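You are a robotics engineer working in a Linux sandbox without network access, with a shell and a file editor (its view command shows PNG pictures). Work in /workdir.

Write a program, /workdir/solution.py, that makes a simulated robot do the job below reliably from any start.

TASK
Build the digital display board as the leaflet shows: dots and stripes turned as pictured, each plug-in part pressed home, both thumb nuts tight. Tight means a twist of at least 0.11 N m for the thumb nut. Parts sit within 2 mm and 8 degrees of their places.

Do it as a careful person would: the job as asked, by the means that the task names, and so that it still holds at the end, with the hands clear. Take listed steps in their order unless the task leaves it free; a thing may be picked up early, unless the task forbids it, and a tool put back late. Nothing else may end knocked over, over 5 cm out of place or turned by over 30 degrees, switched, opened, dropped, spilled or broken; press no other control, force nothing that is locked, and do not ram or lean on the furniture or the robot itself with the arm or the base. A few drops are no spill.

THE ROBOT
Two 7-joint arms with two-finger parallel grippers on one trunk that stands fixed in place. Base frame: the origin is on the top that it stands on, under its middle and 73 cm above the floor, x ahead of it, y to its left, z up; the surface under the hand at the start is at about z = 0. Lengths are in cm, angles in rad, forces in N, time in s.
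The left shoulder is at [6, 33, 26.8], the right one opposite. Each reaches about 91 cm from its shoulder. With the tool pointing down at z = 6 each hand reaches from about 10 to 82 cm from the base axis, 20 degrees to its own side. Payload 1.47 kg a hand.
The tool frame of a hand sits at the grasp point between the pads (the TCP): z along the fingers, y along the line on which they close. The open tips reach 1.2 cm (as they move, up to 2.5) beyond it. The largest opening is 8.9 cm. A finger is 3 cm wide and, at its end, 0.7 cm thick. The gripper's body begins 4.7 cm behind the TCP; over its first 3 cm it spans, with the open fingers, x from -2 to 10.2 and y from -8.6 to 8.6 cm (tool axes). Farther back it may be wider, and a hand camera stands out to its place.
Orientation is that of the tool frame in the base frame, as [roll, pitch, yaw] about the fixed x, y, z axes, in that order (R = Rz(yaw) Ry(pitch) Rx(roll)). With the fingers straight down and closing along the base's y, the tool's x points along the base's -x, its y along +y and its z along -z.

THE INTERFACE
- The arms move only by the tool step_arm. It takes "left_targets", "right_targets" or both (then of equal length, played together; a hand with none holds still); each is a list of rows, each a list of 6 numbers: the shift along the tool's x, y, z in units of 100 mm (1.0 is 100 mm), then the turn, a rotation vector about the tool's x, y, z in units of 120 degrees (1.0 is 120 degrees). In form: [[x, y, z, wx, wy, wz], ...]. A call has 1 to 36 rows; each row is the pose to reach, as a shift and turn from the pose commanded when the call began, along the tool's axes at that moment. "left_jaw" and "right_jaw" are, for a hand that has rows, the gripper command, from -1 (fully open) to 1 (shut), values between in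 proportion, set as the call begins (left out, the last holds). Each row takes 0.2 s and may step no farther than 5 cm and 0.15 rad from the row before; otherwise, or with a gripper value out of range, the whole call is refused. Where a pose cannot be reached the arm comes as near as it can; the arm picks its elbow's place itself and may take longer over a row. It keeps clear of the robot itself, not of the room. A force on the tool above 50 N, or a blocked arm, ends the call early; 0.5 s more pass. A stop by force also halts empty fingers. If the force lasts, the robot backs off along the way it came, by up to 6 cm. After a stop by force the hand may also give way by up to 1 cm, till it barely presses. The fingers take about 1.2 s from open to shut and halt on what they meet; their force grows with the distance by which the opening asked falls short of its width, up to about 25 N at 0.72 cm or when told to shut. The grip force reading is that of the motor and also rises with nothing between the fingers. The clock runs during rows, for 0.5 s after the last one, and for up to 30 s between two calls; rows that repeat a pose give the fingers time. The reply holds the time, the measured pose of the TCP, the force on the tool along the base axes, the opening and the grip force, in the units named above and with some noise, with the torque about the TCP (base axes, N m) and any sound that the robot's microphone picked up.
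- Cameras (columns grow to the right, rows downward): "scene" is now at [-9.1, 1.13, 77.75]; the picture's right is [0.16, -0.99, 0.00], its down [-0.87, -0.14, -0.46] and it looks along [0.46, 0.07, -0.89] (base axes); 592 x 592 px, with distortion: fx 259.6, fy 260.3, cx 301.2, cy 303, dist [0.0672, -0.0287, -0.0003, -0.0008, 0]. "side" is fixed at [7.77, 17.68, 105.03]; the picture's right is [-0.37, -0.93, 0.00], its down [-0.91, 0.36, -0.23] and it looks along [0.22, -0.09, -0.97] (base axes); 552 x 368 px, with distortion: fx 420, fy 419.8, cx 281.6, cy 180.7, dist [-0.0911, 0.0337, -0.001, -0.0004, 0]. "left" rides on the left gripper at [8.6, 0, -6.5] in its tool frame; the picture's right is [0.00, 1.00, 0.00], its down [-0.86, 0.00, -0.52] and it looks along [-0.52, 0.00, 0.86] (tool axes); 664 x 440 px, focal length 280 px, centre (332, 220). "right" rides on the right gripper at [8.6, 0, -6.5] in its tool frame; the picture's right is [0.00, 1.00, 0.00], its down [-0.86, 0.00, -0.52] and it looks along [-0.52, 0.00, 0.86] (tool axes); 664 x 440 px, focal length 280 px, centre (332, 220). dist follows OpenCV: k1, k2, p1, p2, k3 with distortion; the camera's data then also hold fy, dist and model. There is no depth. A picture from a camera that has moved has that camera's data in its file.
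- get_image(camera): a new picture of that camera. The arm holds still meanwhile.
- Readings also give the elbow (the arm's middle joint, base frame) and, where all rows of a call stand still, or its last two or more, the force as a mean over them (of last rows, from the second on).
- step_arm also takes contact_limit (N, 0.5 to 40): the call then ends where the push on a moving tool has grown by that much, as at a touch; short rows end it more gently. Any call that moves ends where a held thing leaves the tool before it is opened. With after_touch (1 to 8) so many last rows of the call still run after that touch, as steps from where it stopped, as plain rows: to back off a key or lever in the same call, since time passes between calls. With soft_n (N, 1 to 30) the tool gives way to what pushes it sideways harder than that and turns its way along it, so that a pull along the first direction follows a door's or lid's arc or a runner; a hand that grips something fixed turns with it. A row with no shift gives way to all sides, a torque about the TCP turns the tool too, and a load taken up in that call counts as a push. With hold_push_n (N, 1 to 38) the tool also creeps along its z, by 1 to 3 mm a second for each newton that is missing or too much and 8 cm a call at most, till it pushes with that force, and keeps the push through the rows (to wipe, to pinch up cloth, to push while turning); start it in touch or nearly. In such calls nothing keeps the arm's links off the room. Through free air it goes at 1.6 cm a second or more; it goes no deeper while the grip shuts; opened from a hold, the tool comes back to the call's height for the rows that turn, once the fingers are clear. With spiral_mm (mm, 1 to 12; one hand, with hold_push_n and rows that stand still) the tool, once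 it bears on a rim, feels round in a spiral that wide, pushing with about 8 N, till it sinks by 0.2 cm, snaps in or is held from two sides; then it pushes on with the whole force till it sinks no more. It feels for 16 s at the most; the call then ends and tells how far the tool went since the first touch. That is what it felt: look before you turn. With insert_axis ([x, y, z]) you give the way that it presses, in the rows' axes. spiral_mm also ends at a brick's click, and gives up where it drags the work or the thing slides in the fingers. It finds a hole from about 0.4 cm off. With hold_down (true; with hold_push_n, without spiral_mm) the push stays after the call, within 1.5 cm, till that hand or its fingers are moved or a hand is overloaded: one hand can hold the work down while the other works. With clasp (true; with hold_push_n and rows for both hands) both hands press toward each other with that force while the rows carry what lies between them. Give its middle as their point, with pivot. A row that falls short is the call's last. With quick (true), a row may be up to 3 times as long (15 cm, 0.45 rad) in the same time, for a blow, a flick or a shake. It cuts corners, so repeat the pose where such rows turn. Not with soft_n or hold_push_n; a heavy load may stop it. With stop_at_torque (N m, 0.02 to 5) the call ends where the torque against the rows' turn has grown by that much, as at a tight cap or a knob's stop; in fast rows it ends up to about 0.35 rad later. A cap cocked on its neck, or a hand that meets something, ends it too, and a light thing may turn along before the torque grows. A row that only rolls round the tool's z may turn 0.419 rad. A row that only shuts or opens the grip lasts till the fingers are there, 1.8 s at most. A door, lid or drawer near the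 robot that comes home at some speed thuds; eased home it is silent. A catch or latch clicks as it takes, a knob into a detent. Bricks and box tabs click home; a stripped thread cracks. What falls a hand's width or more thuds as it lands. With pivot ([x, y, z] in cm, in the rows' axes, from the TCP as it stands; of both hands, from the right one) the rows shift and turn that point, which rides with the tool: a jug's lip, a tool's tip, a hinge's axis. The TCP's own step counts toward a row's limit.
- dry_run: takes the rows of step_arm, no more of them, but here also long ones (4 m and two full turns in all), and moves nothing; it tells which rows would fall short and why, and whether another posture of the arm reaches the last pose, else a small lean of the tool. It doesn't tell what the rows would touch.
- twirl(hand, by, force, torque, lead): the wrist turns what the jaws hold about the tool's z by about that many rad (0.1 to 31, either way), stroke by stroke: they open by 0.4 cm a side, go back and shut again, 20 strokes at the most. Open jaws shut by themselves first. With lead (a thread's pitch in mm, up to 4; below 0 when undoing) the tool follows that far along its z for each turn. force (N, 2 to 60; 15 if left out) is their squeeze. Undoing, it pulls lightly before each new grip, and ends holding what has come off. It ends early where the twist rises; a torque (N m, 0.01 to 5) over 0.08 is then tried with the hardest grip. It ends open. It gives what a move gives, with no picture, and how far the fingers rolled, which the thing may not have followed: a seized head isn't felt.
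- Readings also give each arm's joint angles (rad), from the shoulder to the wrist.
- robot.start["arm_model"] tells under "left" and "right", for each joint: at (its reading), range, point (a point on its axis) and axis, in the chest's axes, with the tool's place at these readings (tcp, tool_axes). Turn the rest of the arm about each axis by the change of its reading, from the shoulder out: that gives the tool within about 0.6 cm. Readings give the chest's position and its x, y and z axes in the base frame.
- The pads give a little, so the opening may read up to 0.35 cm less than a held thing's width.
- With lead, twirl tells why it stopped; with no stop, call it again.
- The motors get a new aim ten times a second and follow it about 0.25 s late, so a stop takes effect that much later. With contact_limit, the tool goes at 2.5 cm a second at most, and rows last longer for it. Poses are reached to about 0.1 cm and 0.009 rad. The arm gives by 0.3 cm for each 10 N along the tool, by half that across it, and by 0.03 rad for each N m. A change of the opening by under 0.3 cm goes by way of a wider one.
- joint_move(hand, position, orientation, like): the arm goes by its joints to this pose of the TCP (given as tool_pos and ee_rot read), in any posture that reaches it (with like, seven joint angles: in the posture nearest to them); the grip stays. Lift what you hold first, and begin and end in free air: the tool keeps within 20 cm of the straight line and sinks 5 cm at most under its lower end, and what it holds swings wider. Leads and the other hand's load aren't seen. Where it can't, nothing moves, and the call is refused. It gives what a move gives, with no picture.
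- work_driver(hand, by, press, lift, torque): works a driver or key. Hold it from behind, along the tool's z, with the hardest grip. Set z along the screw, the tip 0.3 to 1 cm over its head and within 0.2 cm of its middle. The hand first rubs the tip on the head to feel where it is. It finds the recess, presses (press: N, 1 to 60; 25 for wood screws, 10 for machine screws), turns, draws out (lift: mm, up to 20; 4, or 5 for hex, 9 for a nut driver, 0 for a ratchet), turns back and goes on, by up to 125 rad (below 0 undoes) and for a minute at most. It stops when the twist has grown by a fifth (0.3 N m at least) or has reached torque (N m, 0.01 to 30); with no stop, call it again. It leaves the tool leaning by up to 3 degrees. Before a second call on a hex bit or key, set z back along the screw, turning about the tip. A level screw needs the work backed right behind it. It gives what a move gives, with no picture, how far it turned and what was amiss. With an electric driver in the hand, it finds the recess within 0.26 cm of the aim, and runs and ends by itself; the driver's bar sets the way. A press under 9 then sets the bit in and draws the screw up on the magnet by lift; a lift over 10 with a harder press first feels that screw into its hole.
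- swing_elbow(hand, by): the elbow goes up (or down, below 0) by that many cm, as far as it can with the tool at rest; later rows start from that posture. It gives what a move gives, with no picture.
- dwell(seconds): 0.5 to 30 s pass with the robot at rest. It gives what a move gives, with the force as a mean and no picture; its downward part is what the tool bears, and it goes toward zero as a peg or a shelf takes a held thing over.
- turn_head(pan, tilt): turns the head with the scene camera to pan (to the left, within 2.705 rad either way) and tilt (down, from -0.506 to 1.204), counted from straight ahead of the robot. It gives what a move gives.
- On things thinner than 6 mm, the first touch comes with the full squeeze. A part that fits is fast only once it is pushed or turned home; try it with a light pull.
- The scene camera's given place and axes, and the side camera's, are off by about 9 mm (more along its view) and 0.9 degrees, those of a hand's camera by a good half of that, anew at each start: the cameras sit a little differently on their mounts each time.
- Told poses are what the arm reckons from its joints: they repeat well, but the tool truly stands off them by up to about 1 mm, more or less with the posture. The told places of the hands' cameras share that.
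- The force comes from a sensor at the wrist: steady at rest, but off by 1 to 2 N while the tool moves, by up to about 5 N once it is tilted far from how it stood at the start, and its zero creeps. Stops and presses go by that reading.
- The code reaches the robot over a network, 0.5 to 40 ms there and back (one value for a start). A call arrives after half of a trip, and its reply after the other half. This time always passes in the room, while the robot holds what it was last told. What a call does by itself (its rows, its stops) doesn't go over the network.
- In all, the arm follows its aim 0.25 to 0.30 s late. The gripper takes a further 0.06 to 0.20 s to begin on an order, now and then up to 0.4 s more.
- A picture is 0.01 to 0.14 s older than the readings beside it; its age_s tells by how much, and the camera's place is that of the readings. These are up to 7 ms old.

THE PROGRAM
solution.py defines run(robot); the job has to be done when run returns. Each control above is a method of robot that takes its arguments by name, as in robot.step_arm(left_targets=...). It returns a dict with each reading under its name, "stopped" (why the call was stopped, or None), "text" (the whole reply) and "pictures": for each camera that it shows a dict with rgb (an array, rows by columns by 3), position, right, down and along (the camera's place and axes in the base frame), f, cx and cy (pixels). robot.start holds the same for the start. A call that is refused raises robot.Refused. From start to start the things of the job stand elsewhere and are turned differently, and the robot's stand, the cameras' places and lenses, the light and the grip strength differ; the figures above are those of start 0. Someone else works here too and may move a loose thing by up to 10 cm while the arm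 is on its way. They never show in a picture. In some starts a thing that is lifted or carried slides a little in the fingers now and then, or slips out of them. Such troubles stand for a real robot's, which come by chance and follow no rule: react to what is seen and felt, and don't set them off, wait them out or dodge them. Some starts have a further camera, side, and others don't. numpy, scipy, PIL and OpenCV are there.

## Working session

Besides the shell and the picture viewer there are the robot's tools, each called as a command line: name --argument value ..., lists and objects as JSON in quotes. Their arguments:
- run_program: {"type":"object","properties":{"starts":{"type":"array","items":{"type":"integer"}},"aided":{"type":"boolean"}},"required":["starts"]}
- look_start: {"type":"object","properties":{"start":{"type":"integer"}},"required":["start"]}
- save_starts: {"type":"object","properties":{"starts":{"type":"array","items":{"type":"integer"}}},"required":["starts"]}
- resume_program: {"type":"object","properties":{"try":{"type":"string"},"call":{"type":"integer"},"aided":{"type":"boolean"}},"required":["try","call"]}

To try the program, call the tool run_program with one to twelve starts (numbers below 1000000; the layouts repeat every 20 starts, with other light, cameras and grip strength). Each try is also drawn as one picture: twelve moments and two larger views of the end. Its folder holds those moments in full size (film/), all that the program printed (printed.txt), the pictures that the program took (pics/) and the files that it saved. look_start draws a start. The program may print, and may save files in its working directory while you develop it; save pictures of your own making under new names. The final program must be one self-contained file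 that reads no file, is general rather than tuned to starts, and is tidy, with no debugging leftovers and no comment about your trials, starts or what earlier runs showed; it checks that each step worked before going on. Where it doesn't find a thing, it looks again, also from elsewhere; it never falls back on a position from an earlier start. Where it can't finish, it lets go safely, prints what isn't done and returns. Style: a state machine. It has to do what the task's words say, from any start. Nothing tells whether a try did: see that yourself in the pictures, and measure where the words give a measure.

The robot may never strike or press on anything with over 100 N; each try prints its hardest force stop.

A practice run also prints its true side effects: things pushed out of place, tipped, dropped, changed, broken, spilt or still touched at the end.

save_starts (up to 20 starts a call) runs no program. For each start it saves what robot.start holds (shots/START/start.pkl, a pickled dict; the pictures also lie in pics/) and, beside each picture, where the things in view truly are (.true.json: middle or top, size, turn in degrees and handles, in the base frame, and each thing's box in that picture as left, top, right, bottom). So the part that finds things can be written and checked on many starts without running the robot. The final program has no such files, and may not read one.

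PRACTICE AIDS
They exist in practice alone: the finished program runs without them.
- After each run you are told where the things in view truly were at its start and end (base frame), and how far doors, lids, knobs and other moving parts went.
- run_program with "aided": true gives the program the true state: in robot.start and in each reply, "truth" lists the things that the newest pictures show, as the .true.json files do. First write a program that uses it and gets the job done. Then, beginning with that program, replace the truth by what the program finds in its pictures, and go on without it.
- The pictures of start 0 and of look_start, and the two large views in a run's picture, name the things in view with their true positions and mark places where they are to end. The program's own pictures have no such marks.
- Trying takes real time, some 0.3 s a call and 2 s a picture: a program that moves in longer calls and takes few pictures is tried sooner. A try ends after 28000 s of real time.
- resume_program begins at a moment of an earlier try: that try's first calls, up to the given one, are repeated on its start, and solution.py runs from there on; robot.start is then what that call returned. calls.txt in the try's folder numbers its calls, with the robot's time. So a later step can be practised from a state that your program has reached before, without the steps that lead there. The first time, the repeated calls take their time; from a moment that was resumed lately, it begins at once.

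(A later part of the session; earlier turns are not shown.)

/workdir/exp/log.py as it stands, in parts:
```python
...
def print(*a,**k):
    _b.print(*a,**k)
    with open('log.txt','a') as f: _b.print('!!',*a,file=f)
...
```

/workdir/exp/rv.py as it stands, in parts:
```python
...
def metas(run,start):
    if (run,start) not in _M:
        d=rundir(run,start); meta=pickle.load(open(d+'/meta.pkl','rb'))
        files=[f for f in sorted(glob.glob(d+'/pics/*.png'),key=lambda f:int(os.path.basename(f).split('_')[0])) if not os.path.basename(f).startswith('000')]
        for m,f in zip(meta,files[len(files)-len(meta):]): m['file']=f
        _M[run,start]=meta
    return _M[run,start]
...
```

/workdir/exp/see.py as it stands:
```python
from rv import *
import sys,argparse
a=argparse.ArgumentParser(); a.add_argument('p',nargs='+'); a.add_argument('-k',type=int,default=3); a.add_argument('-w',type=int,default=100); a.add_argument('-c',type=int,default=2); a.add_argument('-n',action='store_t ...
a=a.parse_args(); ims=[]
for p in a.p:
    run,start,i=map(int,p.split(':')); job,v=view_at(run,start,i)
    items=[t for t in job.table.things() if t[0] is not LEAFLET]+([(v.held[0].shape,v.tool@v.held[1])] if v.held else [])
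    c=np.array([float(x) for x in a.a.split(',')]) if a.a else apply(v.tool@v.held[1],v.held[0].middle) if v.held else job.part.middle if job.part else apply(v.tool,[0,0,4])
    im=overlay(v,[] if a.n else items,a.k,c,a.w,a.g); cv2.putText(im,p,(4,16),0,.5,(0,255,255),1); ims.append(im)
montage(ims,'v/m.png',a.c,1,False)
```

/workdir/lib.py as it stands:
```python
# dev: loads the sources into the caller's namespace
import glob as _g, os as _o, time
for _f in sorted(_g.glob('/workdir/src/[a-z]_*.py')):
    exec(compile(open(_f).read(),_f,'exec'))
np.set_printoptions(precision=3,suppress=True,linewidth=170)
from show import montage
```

```bash
cd /workdir && sed -n 958,1000p runs/042_start409/log.txt | cut -c1-130; tail -8 runs/042_start409/log.txt | cut -c1-150; grep -n "" runs/042_start409/calls.txt | sed -n 692,697p | cut -c1-400; ls runs/042_start409 runs/042_start409/film
```

```text
   #706 1247 dw r0 sec=1.5 p=[29.91,-7.95,11.8] F=[0.1,0.0,0.7] w=0.0  
[161] call 706 CHOOSE red cap 
[162] call 706 SEARCH red cap 
[163] call 706 SURVEY red cap 
   #707 1248 st r5 jaw=1.0 p=[36.95,-7.01,12.49] F=[0.0,-0.2,0.4] w=0.0  
   #708 pic 137 right e=[ 0.02  0.   -0.07] [ 2  7 -2]
   #709 1250 st r6 jaw=1.0 p=[36.93,-22.02,12.57] F=[0.3,0.0,0.5] w=0.0  
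   #710 pic 138 right e=[-0.   -0.01  0.01] [ 3 -2  0]
   #711 1252 st r6 jaw=1.0 p=[36.93,-37.04,12.57] F=[0.3,0.0,0.6] w=0.0  
   #712 pic 139 right e=[-0.   -0.03  0.01] [-4 -1  0]
   #713 1255 jo r0 dq=0.01 p=[24.77,-47.47,11.18] F=[0.2,-0.1,0.8] w=0.0  
   #714 1259 jo r0 dq=0.01 p=[17.48,-46.38,12.56] F=[0.1,-0.1,1.0] w=0.0  
   #715 1260 st r3 jaw=1.0 p=[17.48,-46.37,12.56] F=[0.0,-0.2,0.8] w=0.0  
   #716 pic 140 right e=[ 0.04 -0.   -0.  ] [-1  3 -2]
   #717 1264 jo r0 dq=0.00 p=[23.88,-35.11,13.01] F=[-0.1,-0.3,0.5] w=0.0  
   #718 1267 jo r0 dq=0.04 p=[19.97,-22.02,12.57] F=[0.0,-0.2,0.6] w=0.0  
   #719 1268 st r3 jaw=1.0 p=[19.99,-22.01,12.58] F=[0.2,-0.2,0.7] w=0.0  
   #720 pic 141 right e=[0.04 0.   0.02] [ 0 -1 -1]
   #721 1270 st r6 jaw=1.0 p=[17.33,-6.28,12.57] F=[0.3,0.0,0.4] w=0.0  
   #722 pic 142 right e=[-0.11  0.06  0.01] [1 3 0]
   #723 1273 jo r0 dq=0.00 p=[31.07,-25.01,23.7] F=[0.3,-0.1,0.5] w=0.0  
   #724 1276 jo r0 dq=0.01 p=[25.99,-41.98,26.0] F=[0.3,0.1,0.8] w=0.0  
   #725 1278 jo l0 dq=0.03 p=[39.62,22.14,22.81] F=[-1.0,-0.2,-0.7] w=0.13  
   #726 1280 jo l0 dq=0.03 p=[38.48,0.29,12.53] F=[-0.9,-0.1,-0.9] w=0.13  
   #727 1287 st l3 jaw=1.0 p=[38.36,0.26,12.52] F=[-1.2,0.0,-1.0] w=0.13  
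   #728 pic 143 left e=[-0.04  0.03 -0.04] [-1  4 -1]
   #729 1289 st l6 jaw=1.0 p=[38.38,15.29,12.62] F=[-1.0,-0.4,-0.5] w=0.13  
   #730 pic 144 left e=[-0.02  0.06  0.06] [-1 -5 -1]
   #731 1291 st l6 jaw=1.0 p=[38.39,30.15,12.58] F=[-1.0,-0.5,-0.8] w=0.13  
   #732 pic 145 left e=[-0.01 -0.08  0.02] [-1 -5 -1]
   #733 1292 jo l0 dq=0.01 p=[30.14,30.27,13.45] F=[-0.8,-0.5,-0.7] w=0.13  
   #734 1293 jo l0 dq=0.02 p=[21.39,30.26,12.54] F=[-1.1,-0.6,-0.5] w=0.08  
   #735 1294 st l3 jaw=1.0 p=[21.41,30.26,12.55] F=[-0.9,-0.3,-0.7] w=0.08  
   #736 pic 146 left e=[-0.01  0.03 -0.01] [-3  2  1]
   #737 1296 st l6 jaw=1.0 p=[18.84,14.49,12.51] F=[-0.8,-0.1,-0.7] w=0.08  
   #738 pic 147 left e=[-0.07 -0.07 -0.05] [6 3 0]
   #739 1298 jo l0 dq=0.00 p=[17.63,5.67,14.77] F=[-0.6,0.0,-0.6] w=0.08  
   #740 1299 jo l0 dq=0.01 p=[18.93,-0.43,12.61] F=[-1.1,-0.3,-0.7] w=0.08  
   #741 1300 st l3 jaw=1.0 p=[18.93,-0.42,12.6] F=[-1.0,-0.4,-0.6] w=0.08  
   #742 pic 148 left e=[0.02 0.02 0.04] [0 3 2]
[164] call 742 CHOOSE red cap 
[165] call 742 SEARCH red cap 
!! red cap: no red cap is in sight
!! red cap: no red cap is in sight
[184] call 851 RECOVER red cap 
   #852 1474 dw r0 sec=1.5 p=[18.45,-1.96,12.6] F=[0.4,-0.1,0.6] w=0.0  
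[185] call 852 FINISH red cap 
!! Not done: red cap, yellow cap, left spacer, right spacer, pane, left nut, right nut
   #853 1476 jo r0 dq=0.02 p=[33.17,-24.86,24.55] F=[0.5,0.0,0.6] w=0.0  
   #854 1479 jo r0 dq=0.01 p=[26.05,-42.02,25.99] F=[0.1,-0.1,0.7] w=0.0  
cpu {'FIND_BOARD': 0, 'CALIBRATE': 9, 'SURVEY': 61, 'CHOOSE': 18, 'INSPECT': 24, 'PLAN': 33, 'PICK': 4, 'LIFT': 0, 'SEAT': 3, 'VERIFY': 1, 'RECOVER': 
692:692 1221.5 s step_arm
693:693 1226.7 s step_arm
694:694 1228.7 s dwell
695:695 1230.1 s step_arm
696:696 1231.4 s step_arm
697:697 1233.6 s joint_move
runs/042_start409:
calls.txt
film
film.png
log.txt
meta.pkl
pics
printed.txt
solution.py
st
start.pkl

runs/042_start409/film:
00_0s.png
01_38s.png
02_91s.png
03_167s.png
04_234s.png
05_368s.png
06_507s.png
07_786s.png
08_919s.png
09_1077s.png
10_1327s.png
11_1479s.png
```

```bash
cd /workdir && cat > /tmp/t.py <<'E'
import sys; sys.path.insert(0,'exp')
from rv import *
M=metas(42,409)
ims=[]
for i in (134,143,146,148):
    im=cv2.imread(M[i]['file']); im=np.clip(255*(im/255.)**0.55,0,255).astype(np.uint8); cv2.putText(im,str(i),(4,16),0,.5,(0,255,255),1); ims.append(im)
cv2.imwrite('v/m.png',np.vstack([np.hstack(ims[:2]),np.hstack(ims[2:])]))
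for i in (134,135,143,148):
    print(i,[ (t.get('name'),t.get('middle')) for t in (M[i].get('truth') or []) if 'red' in str(t.get('name'))])
E
./py /tmp/t.py
```

```text
134 [('red window pane', None)]
135 [('red window pane', None)]
143 [('red window pane', None)]
148 [('red window pane', None)]
```

View /workdir/v/m.png

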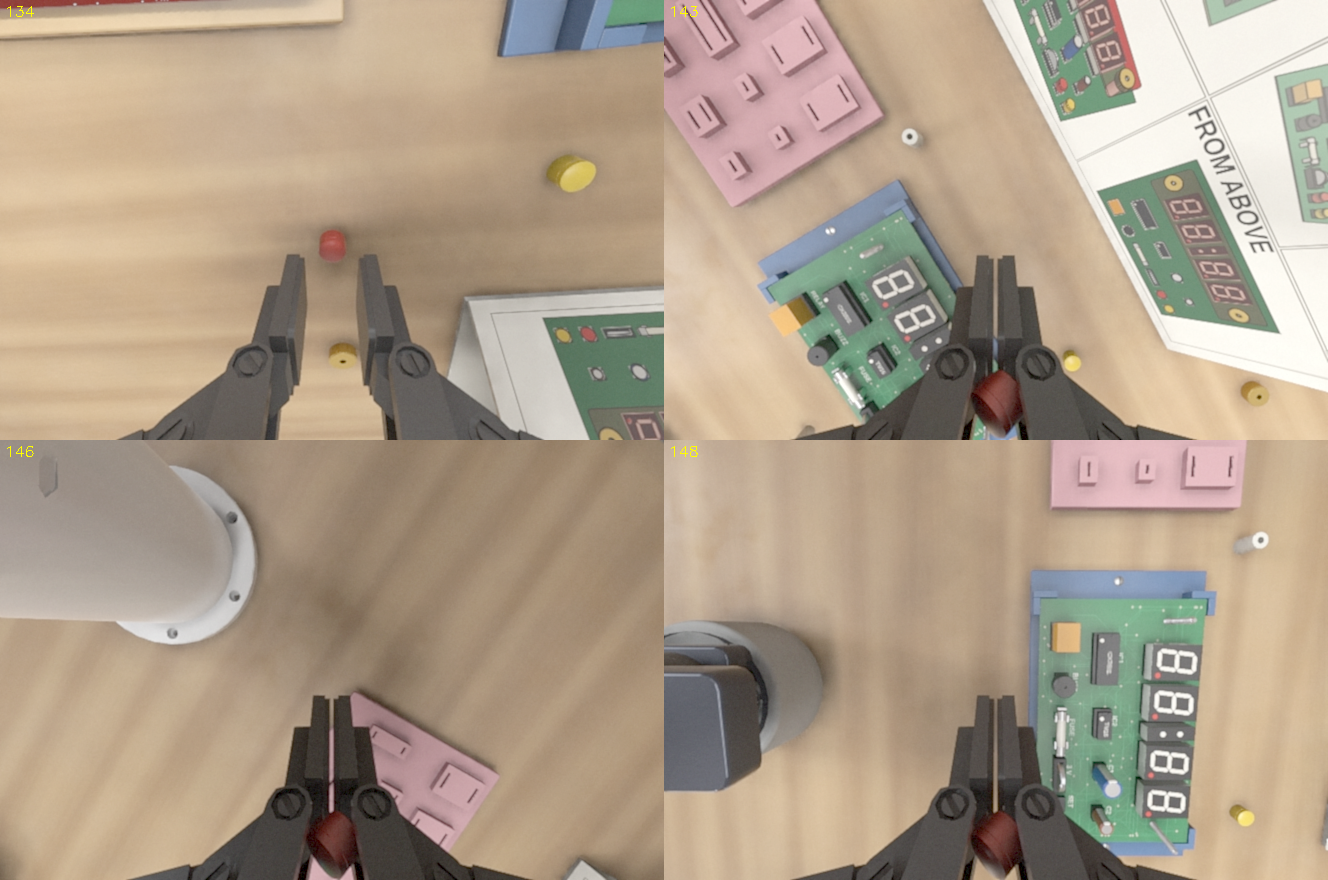

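```bash
cd /workdir && grep -n '!!' runs/042_start412/log.txt | cut -c1-150 | uniq -c -f1; grep -n "buzzer" runs/042_start412/log.txt | grep -E "^[0-9]+:\[" | cut -c1-150
```

```text
      1 687:!! buzzer: the pins point the wrong way for this grip
      1 759:!! buzzer: the part does not go in
      1 966:!! cell: there is no way to take hold of the part
      1 1335:!! Not done: cell, red cap, yellow cap, left spacer, right spacer, pane, left nut, right nut
649:[108] call 482 INSPECT buzzer 
656:[109] call 487 PLAN buzzer 
657:[110] call 487 PICK buzzer left cost 2.2 w 1.6 gap 0.45 -0/0/0 > 90/0/0 seats=True at [ 13.2 -10.7   0. ]
665:[111] call 493 LIFT buzzer 
667:[112] call 494 SHOW buzzer 
688:[113] call 512 RECOVER buzzer 
690:[114] call 513 SET_DOWN buzzer 
700:[115] call 522 CHOOSE buzzer 
701:[116] call 522 INSPECT buzzer 
712:[117] call 531 PLAN buzzer 
713:[118] call 531 PICK buzzer left cost 2.3 w 1.6 gap 0.45 173/0/0 > -45/0/0 seats=True at [ 13.2 -10.7   0. ]
721:[119] call 537 LIFT buzzer 
723:[120] call 538 SHOW buzzer 
743:[121] call 556 SEAT buzzer 
760:[122] call 568 RECOVER buzzer 
762:[123] call 569 SET_DOWN buzzer 
768:[124] call 574 CHOOSE buzzer 
769:[125] call 574 INSPECT buzzer 
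775:[126] call 578 PLAN buzzer 
776:[127] call 578 PICK buzzer left cost 5.0 w 1.6 gap 0.45 -168/8/0 > 180/45/0 seats=True at [ 13.3 -10.7   0. ]
784:[128] call 584 LIFT buzzer 
786:[129] call 585 SHOW buzzer 
802:[130] call 599 SEAT buzzer 
816:[131] call 609 VERIFY buzzer 
818:[132] call 610 CHOOSE buzzer 
```

```bash
cd /workdir && cat src/j_grasp.py
```

```text
# ----------------------------------------------------------------------------
# Choosing how to hold a part
# ----------------------------------------------------------------------------

WIDE_GAP, TIGHT_GAP = 0.45, 0.22
REGRASP, FAIR_COST, MOST_COST = 3.0, 7.5, 12.0
BARE = Relief([])


def finger_points(width, gap):
    """Points over the room that the fingers take up while they shut on a width from a gap on each side."""
    back = np.array([0.2, 0.55, 0.9, 1.3, 1.8, 2.4, 3.0])
    plate = [(x, 0) for x in np.linspace(-1.4, 1.4, 11)] + [(x, z) for x in (-1.58, 1.58) for z in back]
    rib = [(x, z) for x in (-0.8, 0, 0.8) for z in (1.1, 1.9, 2.8)]
    link = [(x, z) for x in (-2, 0, 2) for z in (4.0, 5.2)]
    layers = [(plate, y) for y in np.linspace(0.04, gap + 0.62, 4)] + [(rib, gap + 1), (rib, gap + 1.32), (link, 0.3), (link, gap + 1.6)]
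    return np.float32([(x, side * (width / 2 + y), fingertip(width) - z) for outline, y in layers for x, z in outline for side in (-1, 1)])


def way_out(T):
    """The step, upward and away from a column, by which open fingers at T slide off what is between them."""
    up, away = (way - (way @ T[:3, 1]) * T[:3, 1] for way in (Z, outward(T)))
    return unit(up) + away


def awkwardness(R):
    """What it costs to work with the tool's axes so (... x 3 x 3); infinite if the hand would lie on the table."""
    lean, tilt = np.degrees(np.arctan2(R[..., 2, 0], -R[..., 2, 2])), np.degrees(np.arcsin(np.abs(R[..., 2, 1]).clip(0, 1)))
    cost = np.where(lean > 0, lean / 62, lean / 36) ** 2 + (tilt / 22) ** 2
    return np.where((lean > -39) & (lean < 72) & (tilt < 46), cost, np.inf)


def trespass(room, R, places, opening):
    """What it costs, at each of the places, that the hand nears the room, or its fingers the capsule that the robot guards round a column."""
    gaps = room.distance(places[:, None] + HAND_BALLS[:, :3] @ R.T) - HAND_BALLS[:, 3]
    x, y, z = (places[:, None, None] + (finger_ends(opening, (0.9, 0.37, 0.9)) @ R.T)[:, None] - POSTS[1:]).T
    spare = np.linalg.norm([np.maximum(np.abs(x) - 1.9, 0), y, np.maximum(5.8 - z, 0)], axis=0).min((0, 1)) - 7.95
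    return np.where((gaps.min(1) > HAND_MARGIN) & (spare > -0.05), 8 * np.maximum(0, 0.3 - spare), np.inf)


def crowding(R, places, width, gap, relief, room=None):
    """What it costs that the hand comes near things, with the tool's axes R and the TCP at each of the places."""
    places = np.float32(places)
    cost = np.full(len(places), np.inf)
    balls = HAND_BALLS[:-HAND_TIPS]
    middle = pose(places.mean(0), R)
    room_gap = hand_gap(room, middle) if room else np.inf
    if room_gap < -1.5:
        return cost
    fingers = finger_points(width, gap) @ np.float32(R.T)
    lowest = fingers[np.argsort(fingers[:, 2])[:100:6]]
    if np.linalg.norm(way_out(middle)[:2]) > 0.1:
        fingers = np.vstack([fingers] + [fingers[::3] + np.float32(lift * way_out(middle)) for lift in (0.6, 1.5)])
    toll = trespass(room, R, places, width + 2 * gap) if room_gap < 5 else np.zeros(len(places))
    left = np.flatnonzero((places[:, 2] + lowest[0, 2] > 0) & np.isfinite(toll))
    for points in (lowest, fingers):
        points = places[left, None] + points
        cells = relief.cells(points)
        tops = relief.over(cells, 0.1)
        clear = (points[..., 2] - tops).min(1)
        free_of = (points[..., 2] - tops - 0.07 * (tops > 0)).min(1) > 0
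        left, points, cells, clear = (values[free_of] for values in (left, points, cells, clear))
    near = sum(weight * ((points[..., 2] - relief.over(cells, margin)).min(1) < 0) for margin, weight in ((0.2, 1.0), (0.3, 0.6), (0.5, 0.3)))
    body = relief.under_balls(places[left, None] + balls[:, :3] @ R.T, balls[:, 3]).min(1)
    cost[left] = np.where(body > 0.25, near + 4 * np.maximum(0, 0.2 - clear) + 0.8 * np.maximum(0, 1.3 - body), np.inf)
    return cost + toll


class Grip:
    """One way of turning the hand to a part, with all the places for the pads on it that hold it."""

    def __init__(self, kind, closing, approach, width, face, area):
        self.width = width
        self.axes = np.array([np.cross(closing, approach), closing, approach]).T
        aside, deep = np.stack(np.meshgrid(np.arange(-2.2, 2.21, 0.2), np.arange(-1.5, 2.3, 0.1))).reshape(2, -1, 1)
        inside, behind = 1.48 - np.abs(face @ self.axes[:, 0] - aside), deep - 0.12 - face @ approach
        covered = (inside > 0) & (behind > 0) & (inside + behind > 0.15)
        held = area * covered.mean(1)
        keep = (held > min(0.1, 0.4 * area)) & (behind.min(1) < 0.7)
        covered, aside, deep, held = covered[keep] / covered[keep].sum(1, keepdims=True), aside[keep], deep[keep], held[keep]
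        self.places = kind.middle + aside * self.axes[:, 0] + (deep - fingertip(width)) * approach
        self.patches = covered @ face
        self.spans = np.sqrt(np.maximum(covered @ np.sum(face ** 2, 1) - np.sum(self.patches ** 2, 1), 0)) + 0.12
        self.costs = 4 * np.exp(-held / min(0.45, 0.6 * area)) + 0.5 * np.exp(-held / 1.5) + 0.25 * np.abs(aside[:, 0])

    def tool(self, i):
        return pose(self.places[i], self.axes)

    def leverage(self, T):
        """What it costs that a push from above, with the part at T, turns it in the fingers."""
        return (np.linalg.norm(self.patches @ T[:2, :3].T, axis=1) / self.spans) ** 2


def grips_for(kind, roll):
    """All the ways to turn the hand to a part; those across a round one start from `roll` degrees."""
    def spots(half):
        n = max(3, min(round(half / 0.04), 24))
        return (np.arange(n) + 0.5) * 2 * half / n - half

    grips = []
    for turn in range(0, 360 // kind.spins, 15 if kind.round else 90):
        R = rot(Z, turn + roll)
        width, breadth = np.abs(R[:2, :2].T) @ kind.size[:2] if not kind.round else (kind.size[0], 0.35)
        face = np.array([a * R[:, 1] + z * Z for a in ([0] if kind.round else spots(breadth / 2)) for z in spots(kind.half[2])])
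        if width < FULL_OPENING - 2:
            grips += [(R[:, 0], rot(R[:, 0], lean) @ -Z, width, face, breadth * kind.size[2]) for lean in np.arange(0, 360, 7.5)]
    if kind.name == "cell":
        face = np.array([(x, y, 0) for x in spots(1) for y in spots(1) if x * x + y * y < 1])
        grips.append((Z, -Y, kind.size[2], face, np.pi))
    grips += [(-closing, *rest) for closing, *rest in grips if kind.spins == 2]
    if kind.name == "pane":
        return [grip for grip in grips if grip[1][2] < -0.999]
    return grips


def released(poses, cost=0.0):
    """Where a part may be let go so as to end at the poses, and what each of these costs."""
    drops = (0.03, 0.3, 0.6)
    return np.array([shifted(T, drop * Z) for drop in drops for T in poses]), cost + np.repeat([0, 0.9, 1.45], len(poses))


@dataclass
class Move:
    """An arm takes a part from one pose to another with the tool at `hold` in the part's frame."""

    cost: float
    arm: Arm
    hold: np.ndarray
    width: float
    gap: float
    start: np.ndarray
    goal: np.ndarray
    seats: bool = False
    twists: bool = False


class Planner:
    """Finds the next move for a loose part."""

    def __init__(self, rig, table, part, relief=None):
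        self.rig, self.table, self.kind = rig, table, part.kind
        self.relief = relief or table.relief(without=[part])
        self.pose, self.roll = part.pose, 0.0
        if self.kind.round and abs(part.pose[2, 2]) < 0.97:
            self.roll = wrap(heading(part.pose[2, :2]) - 90, 15)
            if not self.kind.pins:
                self.pose, self.roll = part.pose @ self.kind.turned(rot(Z, self.roll)), 0.0
        self.starts = np.array([self.pose @ T for T in self.kind.same])
        self.ways = grips_for(self.kind, self.roll)
        self.axes = np.array([[np.cross(closing, approach), closing, approach] for closing, approach, *_ in self.ways]).transpose(0, 2, 1)
        self._grips, self._reaches = {}, {}

    def grip(self, i):
        if i not in self._grips:
            self._grips[i] = Grip(self.kind, *self.ways[i])
        return self._grips[i]

    def reach_cost(self, arm, T):
        key = arm, *np.round(T[:3, 3]), *np.round(T[:3, :3], 1).ravel()
        if key not in self._reaches:
            self._reaches[key] = arm.reach_cost(T)
        return self._reaches[key]

    def _end(self, grip, poses, costs, relief, gaps, among):
        """For one end of a move: (pose, gap) of each way to stand there, and the costs of these for each place of the pads."""
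        ends = [(k, gap) for k in np.flatnonzero(costs < costs.min() + 1.5) for gap in gaps]
        rows = np.full((len(ends), len(among)), np.inf)
        for row, (k, gap) in zip(rows, ends):
            row[among] = costs[k] + (gap < gaps[0]) + crowding(poses[k][:3, :3] @ grip.axes, apply(poses[k], grip.places[among]), grip.width,
                                                               gap, relief, None if relief is BARE else self.rig.room)
        return [(poses[k], gap) for k, gap in ends], rows

    def best_move(self, starts, goals, extras=0.0, arms=(None,), limit=MOST_COST, reliefs=(None, None), pushed=False):
        """The cheapest move from one of the starts to one of the goals, or None. Without arms, reach is left out."""
        picks, puts = (awkwardness(np.array(poses)[None, :, :3, :3] @ self.axes[:, None]) for poses in (starts, goals))
        puts = puts + extras
        bounds = picks.min(1) + puts.min(1)
        best = None
        for i in np.argsort(bounds):
            if bounds[i] + 0.8 > limit:
                break
            grip = self.grip(i)
            among = grip.costs + bounds[i] < limit
            if not among.any():
                continue
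            first, first_costs = self._end(grip, starts, picks[i], reliefs[0] or self.relief, (WIDE_GAP, TIGHT_GAP), among)
            first_costs += grip.costs
            among = first_costs.min(0) + puts[i].min() < limit
            if not among.any():
                continue
            last, last_costs = self._end(grip, goals, puts[i], reliefs[1] or self.relief, (TIGHT_GAP,), among)
            last_costs += [grip.leverage(T) * (1 if pushed else 0.1) for T, _ in last]
            for arm in arms:
                move = self._reached(arm, grip, (first, last), (first_costs.copy(), last_costs.copy()), reliefs, limit)
                if move:
                    best, limit = move, move.cost - (0.5 if arm else 0.2)
        return best

    def _reached(self, arm, grip, ends, costs, reliefs, limit):
        """The cheapest move with this grip that the arm can make. Reach is worked out only where it may matter."""
        checked = set(), set()
        while True:
            total = costs[0].min(0) + costs[1].min(0) + (0.4 if arm and arm is not self.rig.busy else 0)
            j = total.argmin()
            if total[j] >= limit:
                return None
            rows = [cost[:, j].argmin() for cost in costs]
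            pending = [side for side in (0, 1) if arm and reliefs[side] is not BARE and rows[side] not in checked[side]]
            if not pending:
                (start, gap), (goal, _) = ends[0][rows[0]], ends[1][rows[1]]
                return Move(total[j], arm, grip.tool(j), grip.width, gap, start, goal)
            side = pending[0]
            T = ends[side][rows[side]][0]
            alike = [k for k, (other, _) in enumerate(ends[side]) if np.array_equal(other, T)]
            checked[side].update(alike)
            costs[side][alike] += 0.35 * max(0, self.reach_cost(arm, T @ grip.tool(j)) - 0.8)

    def seat_goals(self, seat):
        """The poses at which the part may be let go at its seat, and what each costs."""
        T = self.table.board @ seat.place
        lifts = [0] + [seat.drop] * bool(seat.drop)
        return [shifted(T, lift * Z) @ same for lift in lifts for same in self.kind.same], np.repeat(2.0 * (np.array(lifts) > 0), len(self.kind.same))

    def to_seat(self, seat, arms, limit=MOST_COST):
        move = self.best_move(self.starts, *self.seat_goals(seat), arms, limit, pushed=True)
        return move and replace(move, seats=True)

    def rests(self):
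        """The firm ways to lie at the origin of a table: for each the poses that are alike, and what its wobble costs."""
        rolls = self.kind.round and self.kind.pins
        for rest, firmness in zip(self.kind.rests, self.kind.firmness):
            if firmness > 0.2:
                turns = range(0, 360 // self.kind.spins, 15) if rolls and abs(rest[2, 2]) < 0.1 else [0]
                for turn in turns:
                    yield [rest @ self.kind.turned(rot(Z, turn - self.roll)) @ T for T in self.kind.same], 0.3 / firmness

    def prospects(self, seat, arms):
        """For each firm rest on a bare table: the cost of all the moves from there to the seat, and the first of them."""
        rests = list(self.rests())
        moves = [self.best_move(poses, *self.seat_goals(seat), arms, reliefs=(BARE, None), pushed=True) for poses, _ in rests]
        costs = [move.cost + wobble if move else np.inf for move, (_, wobble) in zip(moves, rests)]
        for _ in range(2 * (len(rests) < 20 and any(moves))):
            goals, extras = (np.concatenate(values) for values in zip(*[released(poses, cost) for (poses, _), cost in zip(rests, costs)]))
            for i, (poses, wobble) in enumerate(rests):
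                move = self.best_move(poses, goals, extras, limit=min(costs[i] - REGRASP - wobble - 0.1, 3 * MOST_COST), reliefs=(BARE, BARE))
                if move:
                    moves[i], costs[i] = move, move.cost + REGRASP + wobble
        return [(poses, cost, move) for (poses, _), cost, move in zip(rests, costs, moves) if move]

    def free_spots(self, count=6):
        """Bare places on the table with room for a hand, the roomiest and nearest first."""
        board = self.table.board[:3, 3]
        spots = PLAN[::3, ::3].reshape(-1, 3)
        spots = spots[(spots[:, 0] > 13) & (spots[:, 0] < board[0] + 12) & (np.abs(spots[:, 1] - board[1]) < 42)]
        room = sum(self.relief.at(spots, margin) == 0 for margin in (3, 4, 5, 7)) * (self.relief.at(spots, 3) == 0)
        worth = room + np.minimum(self.rig.room.distance(spots + 2 * Z), 16) / 3
        worth -= (np.linalg.norm(spots - self.pose[:3, 3], axis=1) + np.abs(spots[:, 1] - board[1])) / 20
        worth[room == 0] = -np.inf
        chosen = []
        while len(chosen) < count and np.isfinite(worth.max()):
            chosen.append(spots[worth.argmax()])
            worth[np.linalg.norm(spots - chosen[-1], axis=1) < 9] = -np.inf
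        return chosen

    def strain(self, T, width, arms, gap=WIDE_GAP):
        """What it costs the best of the arms to have its tool at T."""
        cost = awkwardness(T[:3, :3])
        cost += crowding(T[:3, :3], [T[:3, 3]], width, gap, self.relief, self.rig.room)[0] if np.isfinite(cost) else 0
        return cost + 0.35 * min(arm.reach_cost(T) for arm in arms) if np.isfinite(cost) else np.inf

    def _placed(self, move, following):
        """A move with its goal put on the best bare spot, or None. It costs more if the following move can't start there."""
        flipped = replace(move, hold=move.hold @ pose(R=rot(Z, 180)))
        moves = [move] + [flipped] * bool(self.strain(move.start @ flipped.hold, move.width, [move.arm], move.gap) < 3)
        fallback, next_arms = None, [following.arm] if following and following.arm else self.rig.arms.values()
        for spot in self.free_spots():
            options = []
            for T in (pose(spot, rot(Z, turn)) for turn in range(0, 360, 30)):
                costs = [self.strain(T @ move.goal @ move.hold, move.width, [move.arm], TIGHT_GAP) for move in moves]
                if np.isfinite(min(costs)):
                    then = self.strain(T @ following.start @ following.hold, following.width, next_arms) if following else 0
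                    options.append((then, min(costs), replace(moves[np.argmin(costs)], goal=T @ move.goal)))
            if options:
                then, _, best = min(options, key=lambda option: min(option[0], 99) + option[1])
                if np.isfinite(then):
                    return best
                if not fallback and np.linalg.norm((best.goal - best.start)[:2, 3]) > 9:
                    fallback = replace(best, cost=best.cost + REGRASP)
        return fallback

    def to_table(self, prospects, arms, limit=np.inf):
        """The best move to a bare spot, with the cost of the moves that follow it."""
        best = None
        for poses, later, following in sorted(prospects, key=lambda prospect: prospect[1]):
            move = self.best_move(self.starts, *released(poses), arms, min(MOST_COST, limit - REGRASP - later), (None, BARE))
            move = move and self._placed(replace(move, cost=move.cost + REGRASP + later), following)
            if move and move.cost < limit:
                best, limit = move, move.cost - 0.5
        return best

    def next_move(self, seat, arms, fair=FAIR_COST):
        """The move to the seat, or else one that turns or shifts the part first; None if there is neither."""
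        direct = self.to_seat(seat, arms)
        if direct and direct.cost < fair:
            return direct
        return self.to_table(self.prospects(seat, arms), arms, direct.cost + 2 if direct else np.inf) or direct

    def aside(self, arms):
        """A move that takes the part out of the way."""
        return self.to_table([(poses, wobble, None) for poses, wobble in self.rests()], arms)

    def drag(self, arms):
        """A move in which shut fingertips bear on the part and draw it toward the open, or None."""
        skin, corners = (apply(self.pose, points) for points in (self.kind.shape.skin(0.3)[0], self.kind.body.corners))
        crest = corners[corners[:, 2] > corners[:, 2].max() - 0.05].mean(0)
        options = []
        for way in (rot(Z, turn) @ X for turn in range(0, 360, 15)):
            rolls = self.kind.round and abs(self.pose[2, 2]) < 0.3 and abs(self.pose[:3, 2] @ way) < 0.95
            shift = (1 if rolls else 3) * way
            if all((self.relief.at(skin + t * shift, -0.1) < skin[:, 2] + 0.15).all() for t in (0.3, 0.6, 1)):
                hemmed = sum(np.mean(self.relief.at(skin + shift, margin) > corners[:, 2].min() + 0.2) for margin in (0.5, 1, 2, 3))
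                hemmed -= min(self.rig.room.distance(crest + shift), 16) / 4
                for side, ahead in product(range(0, 360, 15), (0, 0.3)):
                    T = pose(crest + ahead * way + fingertip(0) * Z, downward(side))
                    cost = crowding(T[:3, :3], T[:3, 3] + [0 * shift, shift], 0, 0, self.relief, self.rig.room).sum()
                    options.append((cost + 4 * hemmed + 2 * ahead, T, shift))
        for cost, T, shift in sorted(options, key=lambda option: option[0])[:40]:
            arm = min(arms, key=lambda arm: arm.reach_cost(T, shifted(T, shift)))
            if np.isfinite(cost + arm.reach_cost(T, shifted(T, shift))):
                return Move(cost, arm, inv(self.pose) @ T, 0, 0, self.pose, shifted(self.pose, shift))
        return None

    def carry_on(self, move, seat):
        """The move with a new goal that suits the way the part now sits in the hand, or None.

        The goal is the seat; without one, a bare spot or the place that the part came from.
        """
        if seat:
            choices = [self.seat_goals(seat)]
        else:
            rests = [(T, wobble) for poses, wobble in self.rests() for T in poses] + [(T, 9) for T in self.kind.rests]
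            rest = min(rests, key=lambda rest: rest[1] + awkwardness((rest[0] @ move.hold)[:3, :3]))[0]
            choices = [([pose(spot, rot(Z, turn)) @ rest for turn in range(0, 360, 45)], np.zeros(8)) for spot in self.free_spots()]
            choices.insert(0 if self.kind.name in HOMES else len(choices), ([move.start], [0]))
        for goals, extras in choices:
            costs = [extra + self.strain(shifted(T @ move.hold, 0.15 * Z), move.width, [move.arm], TIGHT_GAP) for T, extra in zip(goals, extras)]
            if np.isfinite(min(costs)):
                return replace(move, goal=goals[np.argmin(costs)], seats=bool(seat))
        return None
```

```bash
cd /workdir && sed -n 665,688p runs/042_start412/log.txt | grep -v "#" | cut -c1-170; sed -n 723,830p runs/042_start412/log.txt | cut -c1-170 | grep -vE "jo [lr]0|pic"
```

```text
[111] call 493 LIFT buzzer 
[112] call 494 SHOW buzzer 
  . pins [-51.4 -51.2] [[-0.14, 0.0, 0.0], [-0.12, 0.02, 0.0]] [0.34 0.39]
!! buzzer: the pins point the wrong way for this grip
[113] call 512 RECOVER buzzer 
[120] call 538 SHOW buzzer 
   #539 1001 st l2  p=[14.35,-10.69,11.0] F=[0.6,1.0,-0.4] w=1.6  
   #544 1010 st l3  p=[37.11,3.16,19.03] F=[0.4,0.6,-0.3] w=1.6  
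   #548 1016 st r3 jaw=-1.0 p=[30.62,-5.43,14.87] F=[0.6,-0.7,-0.3] w=8.88  
   #549 1017 st r3  p=[30.62,-0.07,13.71] F=[0.7,-0.9,-0.7] w=8.88  
   #551 1018 st r3  p=[30.78,-1.04,13.72] F=[0.1,-0.7,-0.1] w=8.88  
   #553 1019 st r3  p=[30.66,-5.39,14.86] F=[0.4,-0.8,-0.1] w=8.88  
  . pins [-0.5 -0.3] [[0.12, 0.02, 0.0], [0.08, 0.0, 0.0]] [0.36 0.4 ]
[121] call 556 SEAT buzzer 
   #561 1031 st l4  p=[17.82,1.36,8.1] F=[0.5,0.7,-0.3] w=1.6  
   #562 1033 st l7 lim=6 p=[17.8,1.35,5.96] F=[0.5,0.9,-0.2] w=1.6  
   #564 1034 st l5  p=[17.8,1.33,5.68] F=[0.7,0.7,-0.1] w=1.6  
   #565 1037 st l18 lim=9.0 p=[17.86,1.3,5.24] F=[0.2,0.9,1.2] w=1.6 row 12: touch 
  . push 0.41 False
   #566 1054 st l2 n=14.0 mm=4 axi=[3.5542847126750356e-19,-2.884141369279111e-19,1.0] p=[17.73,1.15,5.11] F=[6.3,9.7,6.7] w=1.6  the left tool went since the first touch
   #567 1056 st l3  p=[17.35,0.75,6.15] F=[0.3,0.7,-0.5] w=1.6  
  . spiral 1.32 [-0.48 -0.62] False
   #568 1057 st l6  p=[17.38,0.78,6.76] F=[0.3,0.9,0.1] w=1.6  
  . load -0.2
!! buzzer: the part does not go in
[122] call 568 RECOVER buzzer 
   #569 1059 dw l0 sec=1.5 p=[17.38,0.78,6.76] F=[0.4,0.9,-0.1] w=1.6  
[123] call 569 SET_DOWN buzzer 
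   #570 1065 st l24  p=[14.39,-10.8,8.15] F=[0.4,0.7,-0.1] w=1.6  
   #571 1067 st l10 lim=6 p=[14.43,-10.79,4.53] F=[0.5,0.7,0.0] w=1.6  
   #572 1073 st l25 lim=2 p=[14.39,-10.82,3.16] F=[0.6,0.7,0.4] w=1.6 row 25: touch 
   #573 1074 st l2 jaw=0.44 p=[14.39,-10.82,3.15] F=[0.6,0.8,0.0] w=2.48  
   #574 1076 st l5  p=[14.37,-10.81,5.68] F=[0.4,0.9,-0.2] w=2.48  
[124] call 574 CHOOSE buzzer 
[125] call 574 INSPECT buzzer 
   #575 1081 st l7 jaw=-1.0 p=[19.47,-6.87,7.37] F=[0.6,1.0,-0.4] w=8.88  
   #577 1083 st l4  p=[18.27,-15.92,7.32] F=[0.2,1.0,0.2] w=8.88  
  . review buzzer -> buzzer [ 12.69 -10.84   0.85] up 0.80 yaw -78 m 3.9 s 0.85 l 0 moved [-0.47 -0.14 -0.21]
[126] call 578 PLAN buzzer 
[127] call 578 PICK buzzer left cost 5.0 w 1.6 gap 0.45 -168/8/0 > 180/45/0 seats=True at [ 13.3 -10.7   0. ]
   #579 1089 st l4 jaw=0.44 p=[13.92,-13.07,7.6] F=[0.4,0.8,-0.1] w=2.52  
   #580 1092 st l12 lim=6 p=[11.65,-11.03,5.76] F=[0.1,0.7,-0.1] w=2.52  
   #581 1093 st l3  p=[11.66,-11.03,5.78] F=[0.1,0.8,-0.2] w=2.52  
  . track [0.08 0.   0.  ] m 4.5 s 0.79
   #583 1096 st l10 lim=4 p=[11.74,-11.05,3.47] F=[0.4,0.8,0.1] w=2.52  
   #584 1097 st l2 jaw=1.0 p=[11.73,-11.04,3.58] F=[0.5,0.9,0.4] w=1.6  
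[128] call 584 LIFT buzzer 
   #585 1099 st l7  p=[11.74,-11.06,6.07] F=[0.6,0.9,-0.4] w=1.6  
[129] call 585 SHOW buzzer 
   #586 1105 st l25  p=[23.65,-3.36,15.93] F=[0.1,0.9,-0.4] w=1.6  
   #587 1109 st l18  p=[30.66,3.84,19.44] F=[0.4,1.0,-0.1] w=1.65  
   #591 1116 st r3 jaw=-1.0 p=[30.09,-5.8,12.58] F=[0.5,-0.5,0.1] w=8.88  
   #592 1117 st r3  p=[30.02,-0.97,11.49] F=[0.8,-0.9,0.1] w=8.88  
   #594 1119 st r3  p=[30.14,-1.02,11.39] F=[0.5,-0.8,-0.3] w=8.88  
   #596 1120 st r3  p=[30.13,-5.8,12.59] F=[0.3,-0.9,-0.1] w=8.88  
  . pins [14.5 17. ] [[-0.36, 0.08, 0.0], [-0.36, 0.06, 0.0]] [0.24 0.26]
[130] call 599 SEAT buzzer 
   REFUSED joint_move it found no way there; nothing moved [0.77, -0.045, -0.428, 2.431, 1.009, 1.354, 1.705] [0.88, 0.3, 0.03, 2.11, 0.42, 1.43, -2.73] [19.4, 0.3, 10.8]
   #602 1134 st l4  p=[19.43,0.35,8.66] F=[0.7,1.0,0.1] w=1.65  
   #603 1136 st l7 lim=6 p=[19.44,0.3,6.58] F=[0.5,1.1,0.2] w=1.65  
   #605 1138 st l6  p=[19.45,0.32,6.32] F=[0.2,1.0,0.0] w=1.65  
   #606 1140 st l18 lim=9.0 p=[19.5,0.3,5.91] F=[0.2,1.8,2.5] w=1.65 row 10: touch 
  . push 0.48 False
   #607 1145 st l2 n=14.0 mm=4 axi=[-0.7071067811865477,-3.430573592502191e-18,0.7071067811865475] p=[19.48,0.62,5.69] F=[0.6,1.3,1.6] w=1.65 row 2: it sank and bears aga
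  . spiral 0.26 [0.   0.33] True
   #608 1146 st l2 jaw=0.53 p=[19.48,0.62,5.69] F=[0.7,0.5,0.2] w=2.12  
   #609 1148 st l5  p=[19.48,0.62,8.13] F=[0.3,0.7,-0.2] w=2.12  
[131] call 609 VERIFY buzzer 
[132] call 610 CHOOSE buzzer 
[133] call 610 INSPECT relay 
   #611 1151 st l2  p=[19.49,0.6,10.82] F=[0.3,0.9,-0.2] w=2.12  
```

```bash
cd /workdir && sed -n 930,1010p runs/042_start412/log.txt | cut -c1-170 | grep -vE "jo [lr]0"; sed -n 1010,1335p runs/042_start412/log.txt | grep -E "PICK|DRAG|!!|review cell" | cut -c1-170
```

```text
   #701 1305 st r4 jaw=-1.0 p=[25.74,-35.77,7.61] F=[0.0,0.5,0.1] w=8.88  
   #702 pic 125 right e=[ 0.   -0.01 -0.02] [2 0 0]
   #703 1306 st r4  p=[21.24,-43.56,7.7] F=[0.3,0.3,-0.2] w=8.88  
   #704 pic 126 right e=[ 0.   -0.01  0.07] [-2 -4 -2]
  . review cell -> cell [ 16.98 -36.39   1.33] up 0.78 yaw 173 m 2.2 s 0.16 l 1 moved [-0.37 -0.27 -0.82]
[148] call 704 CHOOSE cell 
[149] call 704 SEARCH cell 
   #705 1308 st r2  p=[23.68,-45.31,10.95] F=[-0.1,0.7,-0.4] w=8.88  
   #707 1311 st r3 jaw=1.0 p=[18.98,-42.3,11.85] F=[-0.2,0.3,-0.4] w=0.0  
   #708 pic 127 right e=[ 0.   -0.05  0.01] [-1 -4  1]
   #709 1312 st r4  p=[23.47,-34.39,11.82] F=[-0.1,0.3,-0.3] w=0.0  
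   #710 pic 128 right e=[-0.01  0.06 -0.02] [ 1  4 -4]
[150] call 710 CHOOSE cell 
[151] call 710 INSPECT cell 
   #711 1318 st r4 jaw=-1.0 p=[31.53,-35.93,7.3] F=[0.0,0.4,-0.4] w=8.55  
   #712 pic 129 right e=[0.05 0.   0.  ] [ 6 -1  5]
   #713 1319 st r4  p=[35.96,-28.11,7.29] F=[-0.1,0.3,-0.2] w=8.85  
   #714 pic 130 right e=[-0.02  0.03 -0.01] [-8  3  4]
  . review cell -> cell [ 28.74 -28.86   1.21] up -0.74 yaw 147 m 0.1 s 0.50 l 1 moved [-0.19  0.41  0.96]
[152] call 714 CHOOSE cell 
[153] call 714 SEARCH cell 
   #715 1321 st r4 jaw=1.0 p=[35.05,-27.68,11.8] F=[0.1,0.5,0.1] w=0.0  
   #716 pic 131 right e=[-0.01 -0.08 -0.04] [ 7 -2 -5]
   #717 1322 st r4  p=[30.49,-35.32,11.9] F=[0.2,0.4,-0.1] w=0.0  
   #718 pic 132 right e=[-0.07  0.08  0.06] [-4  3 -7]
[154] call 718 CHOOSE cell 
[155] call 718 INSPECT cell 
   #719 1326 st r3 jaw=-1.0 p=[25.41,-35.92,7.54] F=[0.5,-0.1,0.2] w=6.05  
   #720 pic 133 right e=[ 0.13 -0.06 -0.04] [-1 -5  5]
   #721 1327 st r4  p=[20.71,-43.66,7.62] F=[0.1,0.4,-0.1] w=8.88  
   #722 pic 134 right e=[-0.07 -0.01  0.04] [2 3 5]
  . review cell -> cell [ 17.   -36.32   1.2 ] up -0.82 yaw 177 m 2.0 s 0.21 l 1 moved [ 0.1  -0.11 -0.73]
[156] call 722 PLAN cell 
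!! cell: there is no way to take hold of the part
[157] call 722 RECOVER cell 
   #723 1330 dw r0 sec=1.5 p=[20.71,-43.66,7.61] F=[0.0,0.5,-0.2] w=8.88  
   #724 1331 st r2  p=[23.17,-45.46,10.99] F=[-0.4,0.3,-0.4] w=8.88  
[158] call 724 CHOOSE cell 
[159] call 724 INSPECT cell 
   #725 1335 st r6 jaw=-1.0 p=[31.8,-33.65,6.08] F=[0.3,0.2,-0.2] w=8.88  
   #726 pic 135 right e=[ 0.03  0.01 -0.02] [3 2 0]
   #727 1336 st r4  p=[36.37,-25.94,6.12] F=[0.0,0.4,-0.4] w=8.88  
   #728 pic 136 right e=[ 0.1  -0.07  0.02] [-3 -3 -2]
  . review cell -> cell [ 28.19 -26.44   1.16] up -1.00 yaw -171 m 0.0 s 0.00 l 0 moved [-0.84  0.44  0.  ]
[160] call 728 CHOOSE cell 
[161] call 728 SEARCH cell 
   #729 1339 st r7 jaw=1.0 p=[35.17,-25.25,11.88] F=[-0.1,-0.1,-0.1] w=0.0  
   #730 pic 137 right e=[ 0.02 -0.03  0.04] [-3  2 -1]
   #731 1340 st r4  p=[30.6,-33.02,11.76] F=[0.0,0.7,0.0] w=0.0  
   #732 pic 138 right e=[-0.05 -0.   -0.08] [ 5 -3  0]
[162] call 732 CHOOSE cell 
[163] call 732 INSPECT cell 
   #735 1353 st r4 jaw=-1.0 p=[24.71,-31.61,7.58] F=[0.0,0.4,-0.3] w=8.88  
   #736 pic 139 right e=[-0.05 -0.03  0.  ] [4 1 1]
   #737 1354 st r4  p=[24.77,-40.53,7.58] F=[-0.2,0.5,-0.6] w=8.88  
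   #738 pic 140 right e=[0.01 0.05 0.  ] [-4  1  0]
  . review cell -> cell [ 18.66 -36.57   0.49] up -0.83 yaw 173 m 1.9 s 0.00 l 1 moved [ 0.98 -0.49 -1.6 ]
[164] call 738 CHOOSE cell 
[165] call 738 SEARCH cell 
   #739 1356 st r2  p=[24.8,-40.49,11.04] F=[0.2,0.4,-0.3] w=8.88  
   #742 1366 st r3 jaw=1.0 p=[19.29,-42.24,11.82] F=[0.0,0.3,0.0] w=0.0  
   #743 pic 141 right e=[-0.02 -0.02 -0.02] [ 1 -1  2]
   #744 1367 st r4  p=[23.8,-34.35,11.83] F=[-0.1,0.5,0.2] w=0.0  
   #745 pic 142 right e=[-0.01  0.07 -0.01] [-1  1 -4]
[166] call 745 CHOOSE cell 
[167] call 745 INSPECT cell 
   #746 1372 st r4 jaw=-1.0 p=[31.91,-29.77,7.35] F=[0.3,0.4,0.0] w=8.55  
   #747 pic 143 right e=[ 0.03 -0.03  0.05] [-1  1  0]
   #748 1373 st r4  p=[36.35,-21.92,7.28] F=[0.1,0.0,-0.5] w=8.88  
   #749 pic 144 right e=[-0.03  0.03 -0.02] [-1  1  2]
  . review cell -> cell [ 2.876e+01 -2.264e+01 -1.000e-02] up -0.76 yaw -171 m 1.5 s 0.19 l 1 moved [-0.37  0.32 -1.17]
[168] call 749 CHOOSE cell 
[169] call 749 SEARCH cell 
   #750 1375 st r4 jaw=1.0 p=[35.24,-21.43,11.86] F=[0.0,0.3,0.2] w=0.0  
  . review cell -> cell [ 26.95 -22.45   0.34] up -0.47 yaw 179 m -1.0 s 0.16 l 1 moved [ 2.28  0.24 -0.41]
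  . review cell -> cell [ 25.45 -22.08   0.16] up -1.00 yaw -174 m -2.4 s 0.13 l 0 moved [0.84 0.71 0.  ]
  . review cell -> cell [ 25.81 -22.05   0.16] up -1.00 yaw -136 m -2.6 s 0.10 l 0 moved [1.23 0.7  0.  ]
  . review cell -> cell [ 25.27 -21.91  -0.22] up -0.49 yaw 164 m -0.9 s 0.22 l 1 moved [ 0.68  0.73 -0.8 ]
  . review cell -> cell [ 25.58 -22.07   0.16] up -1.00 yaw -167 m -2.5 s 0.12 l 0 moved [ 0.96  0.72 -0.  ]
  . review cell -> cell [ 24.7  -22.    -0.47] up -0.63 yaw 131 m -1.1 s 0.22 l 1 moved [ 0.09  0.64 -1.22]
  . review cell -> cell [ 27.36 -23.62   0.16] up -1.00 yaw 172 m -0.5 s 0.00 l 0 moved [ 2.71 -0.84  0.  ]
  . review cell -> cell [ 26.82 -22.17   0.16] up -1.00 yaw 170 m -2.7 s 0.13 l 0 moved [2.2  0.59 0.  ]
  . review cell -> cell [ 25.22 -21.97   0.16] up -1.00 yaw -177 m -2.5 s 0.11 l 0 moved [0.66 0.82 0.  ]
  . review cell -> cell [ 25.51 -22.08   0.16] up -1.00 yaw -172 m -2.5 s 0.12 l 0 moved [0.88 0.67 0.  ]
  . review cell -> cell [ 26.48 -21.91  -0.97] up -0.06 yaw -114 m -0.7 s 0.01 l 1 moved [ 1.86  0.74 -1.8 ]
  . review cell -> cell [ 24.75 -21.91  -2.29] up -0.13 yaw -161 m -1.9 s 0.10 l 1 moved [ 0.16  0.74 -2.98]
  . review cell -> cell [ 26.75 -22.13   0.16] up -1.00 yaw -148 m -2.7 s 0.12 l 0 moved [2.09 0.66 0.  ]
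  . review cell -> cell [ 25.28 -22.02   0.16] up -1.00 yaw -165 m -2.5 s 0.13 l 0 moved [ 0.69  0.77 -0.  ]
  . review cell -> cell [ 26.08 -22.41   0.16] up -1.00 yaw 153 m -2.5 s 0.25 l 0 moved [ 1.41  0.36 -0.  ]
  . review cell -> cell [ 25.48 -21.91  -0.48] up -0.58 yaw 151 m -0.7 s 0.22 l 1 moved [ 0.86  0.7  -1.11]
  . review cell -> cell [ 25.1  -21.95  -0.74] up -0.55 yaw 177 m -0.8 s 0.22 l 1 moved [ 0.44  0.68 -1.36]
  . review cell -> cell [ 26.84 -21.67  -0.97] up 0.04 yaw 36 m -0.9 s 0.01 l 1 moved [ 2.14  0.96 -1.68]
  . review cell -> cell [ 26.45 -22.01   0.16] up -1.00 yaw -162 m -2.7 s 0.06 l 0 moved [1.79 0.77 0.  ]
  . review cell -> cell [ 25.57 -22.1    0.16] up -1.00 yaw -165 m -2.5 s 0.13 l 0 moved [0.94 0.66 0.  ]
  . review cell -> cell [ 25.4  -22.05   0.16] up -1.00 yaw -177 m -2.4 s 0.12 l 0 moved [0.72 0.74 0.  ]
  . review cell -> cell [ 24.72 -21.94  -0.8 ] up -0.66 yaw 174 m -1.0 s 0.19 l 1 moved [ 0.05  0.72 -1.49]
  . review cell -> cell [ 26.14 -21.95   0.16] up -1.00 yaw 149 m -2.6 s 0.05 l 0 moved [1.55 0.85 0.  ]
  . review cell -> cell [ 26.22 -21.99   0.16] up -1.00 yaw 162 m -2.7 s 0.08 l 0 moved [ 1.64  0.81 -0.  ]
  . review cell -> cell [ 26.53 -22.55   0.16] up -1.00 yaw 177 m -2.6 s 0.12 l 0 moved [1.84 0.28 0.  ]
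!! Not done: cell, red cap, yellow cap, left spacer, right spacer, pane, left nut, right nut
```

```bash
cd /workdir && ./py exp/see.py 42:412:125 42:412:126 42:412:133 42:412:134 -a 17.8,-36.1,2 -w 110 2>&1 | tail -3
```

```text
(no output)
```

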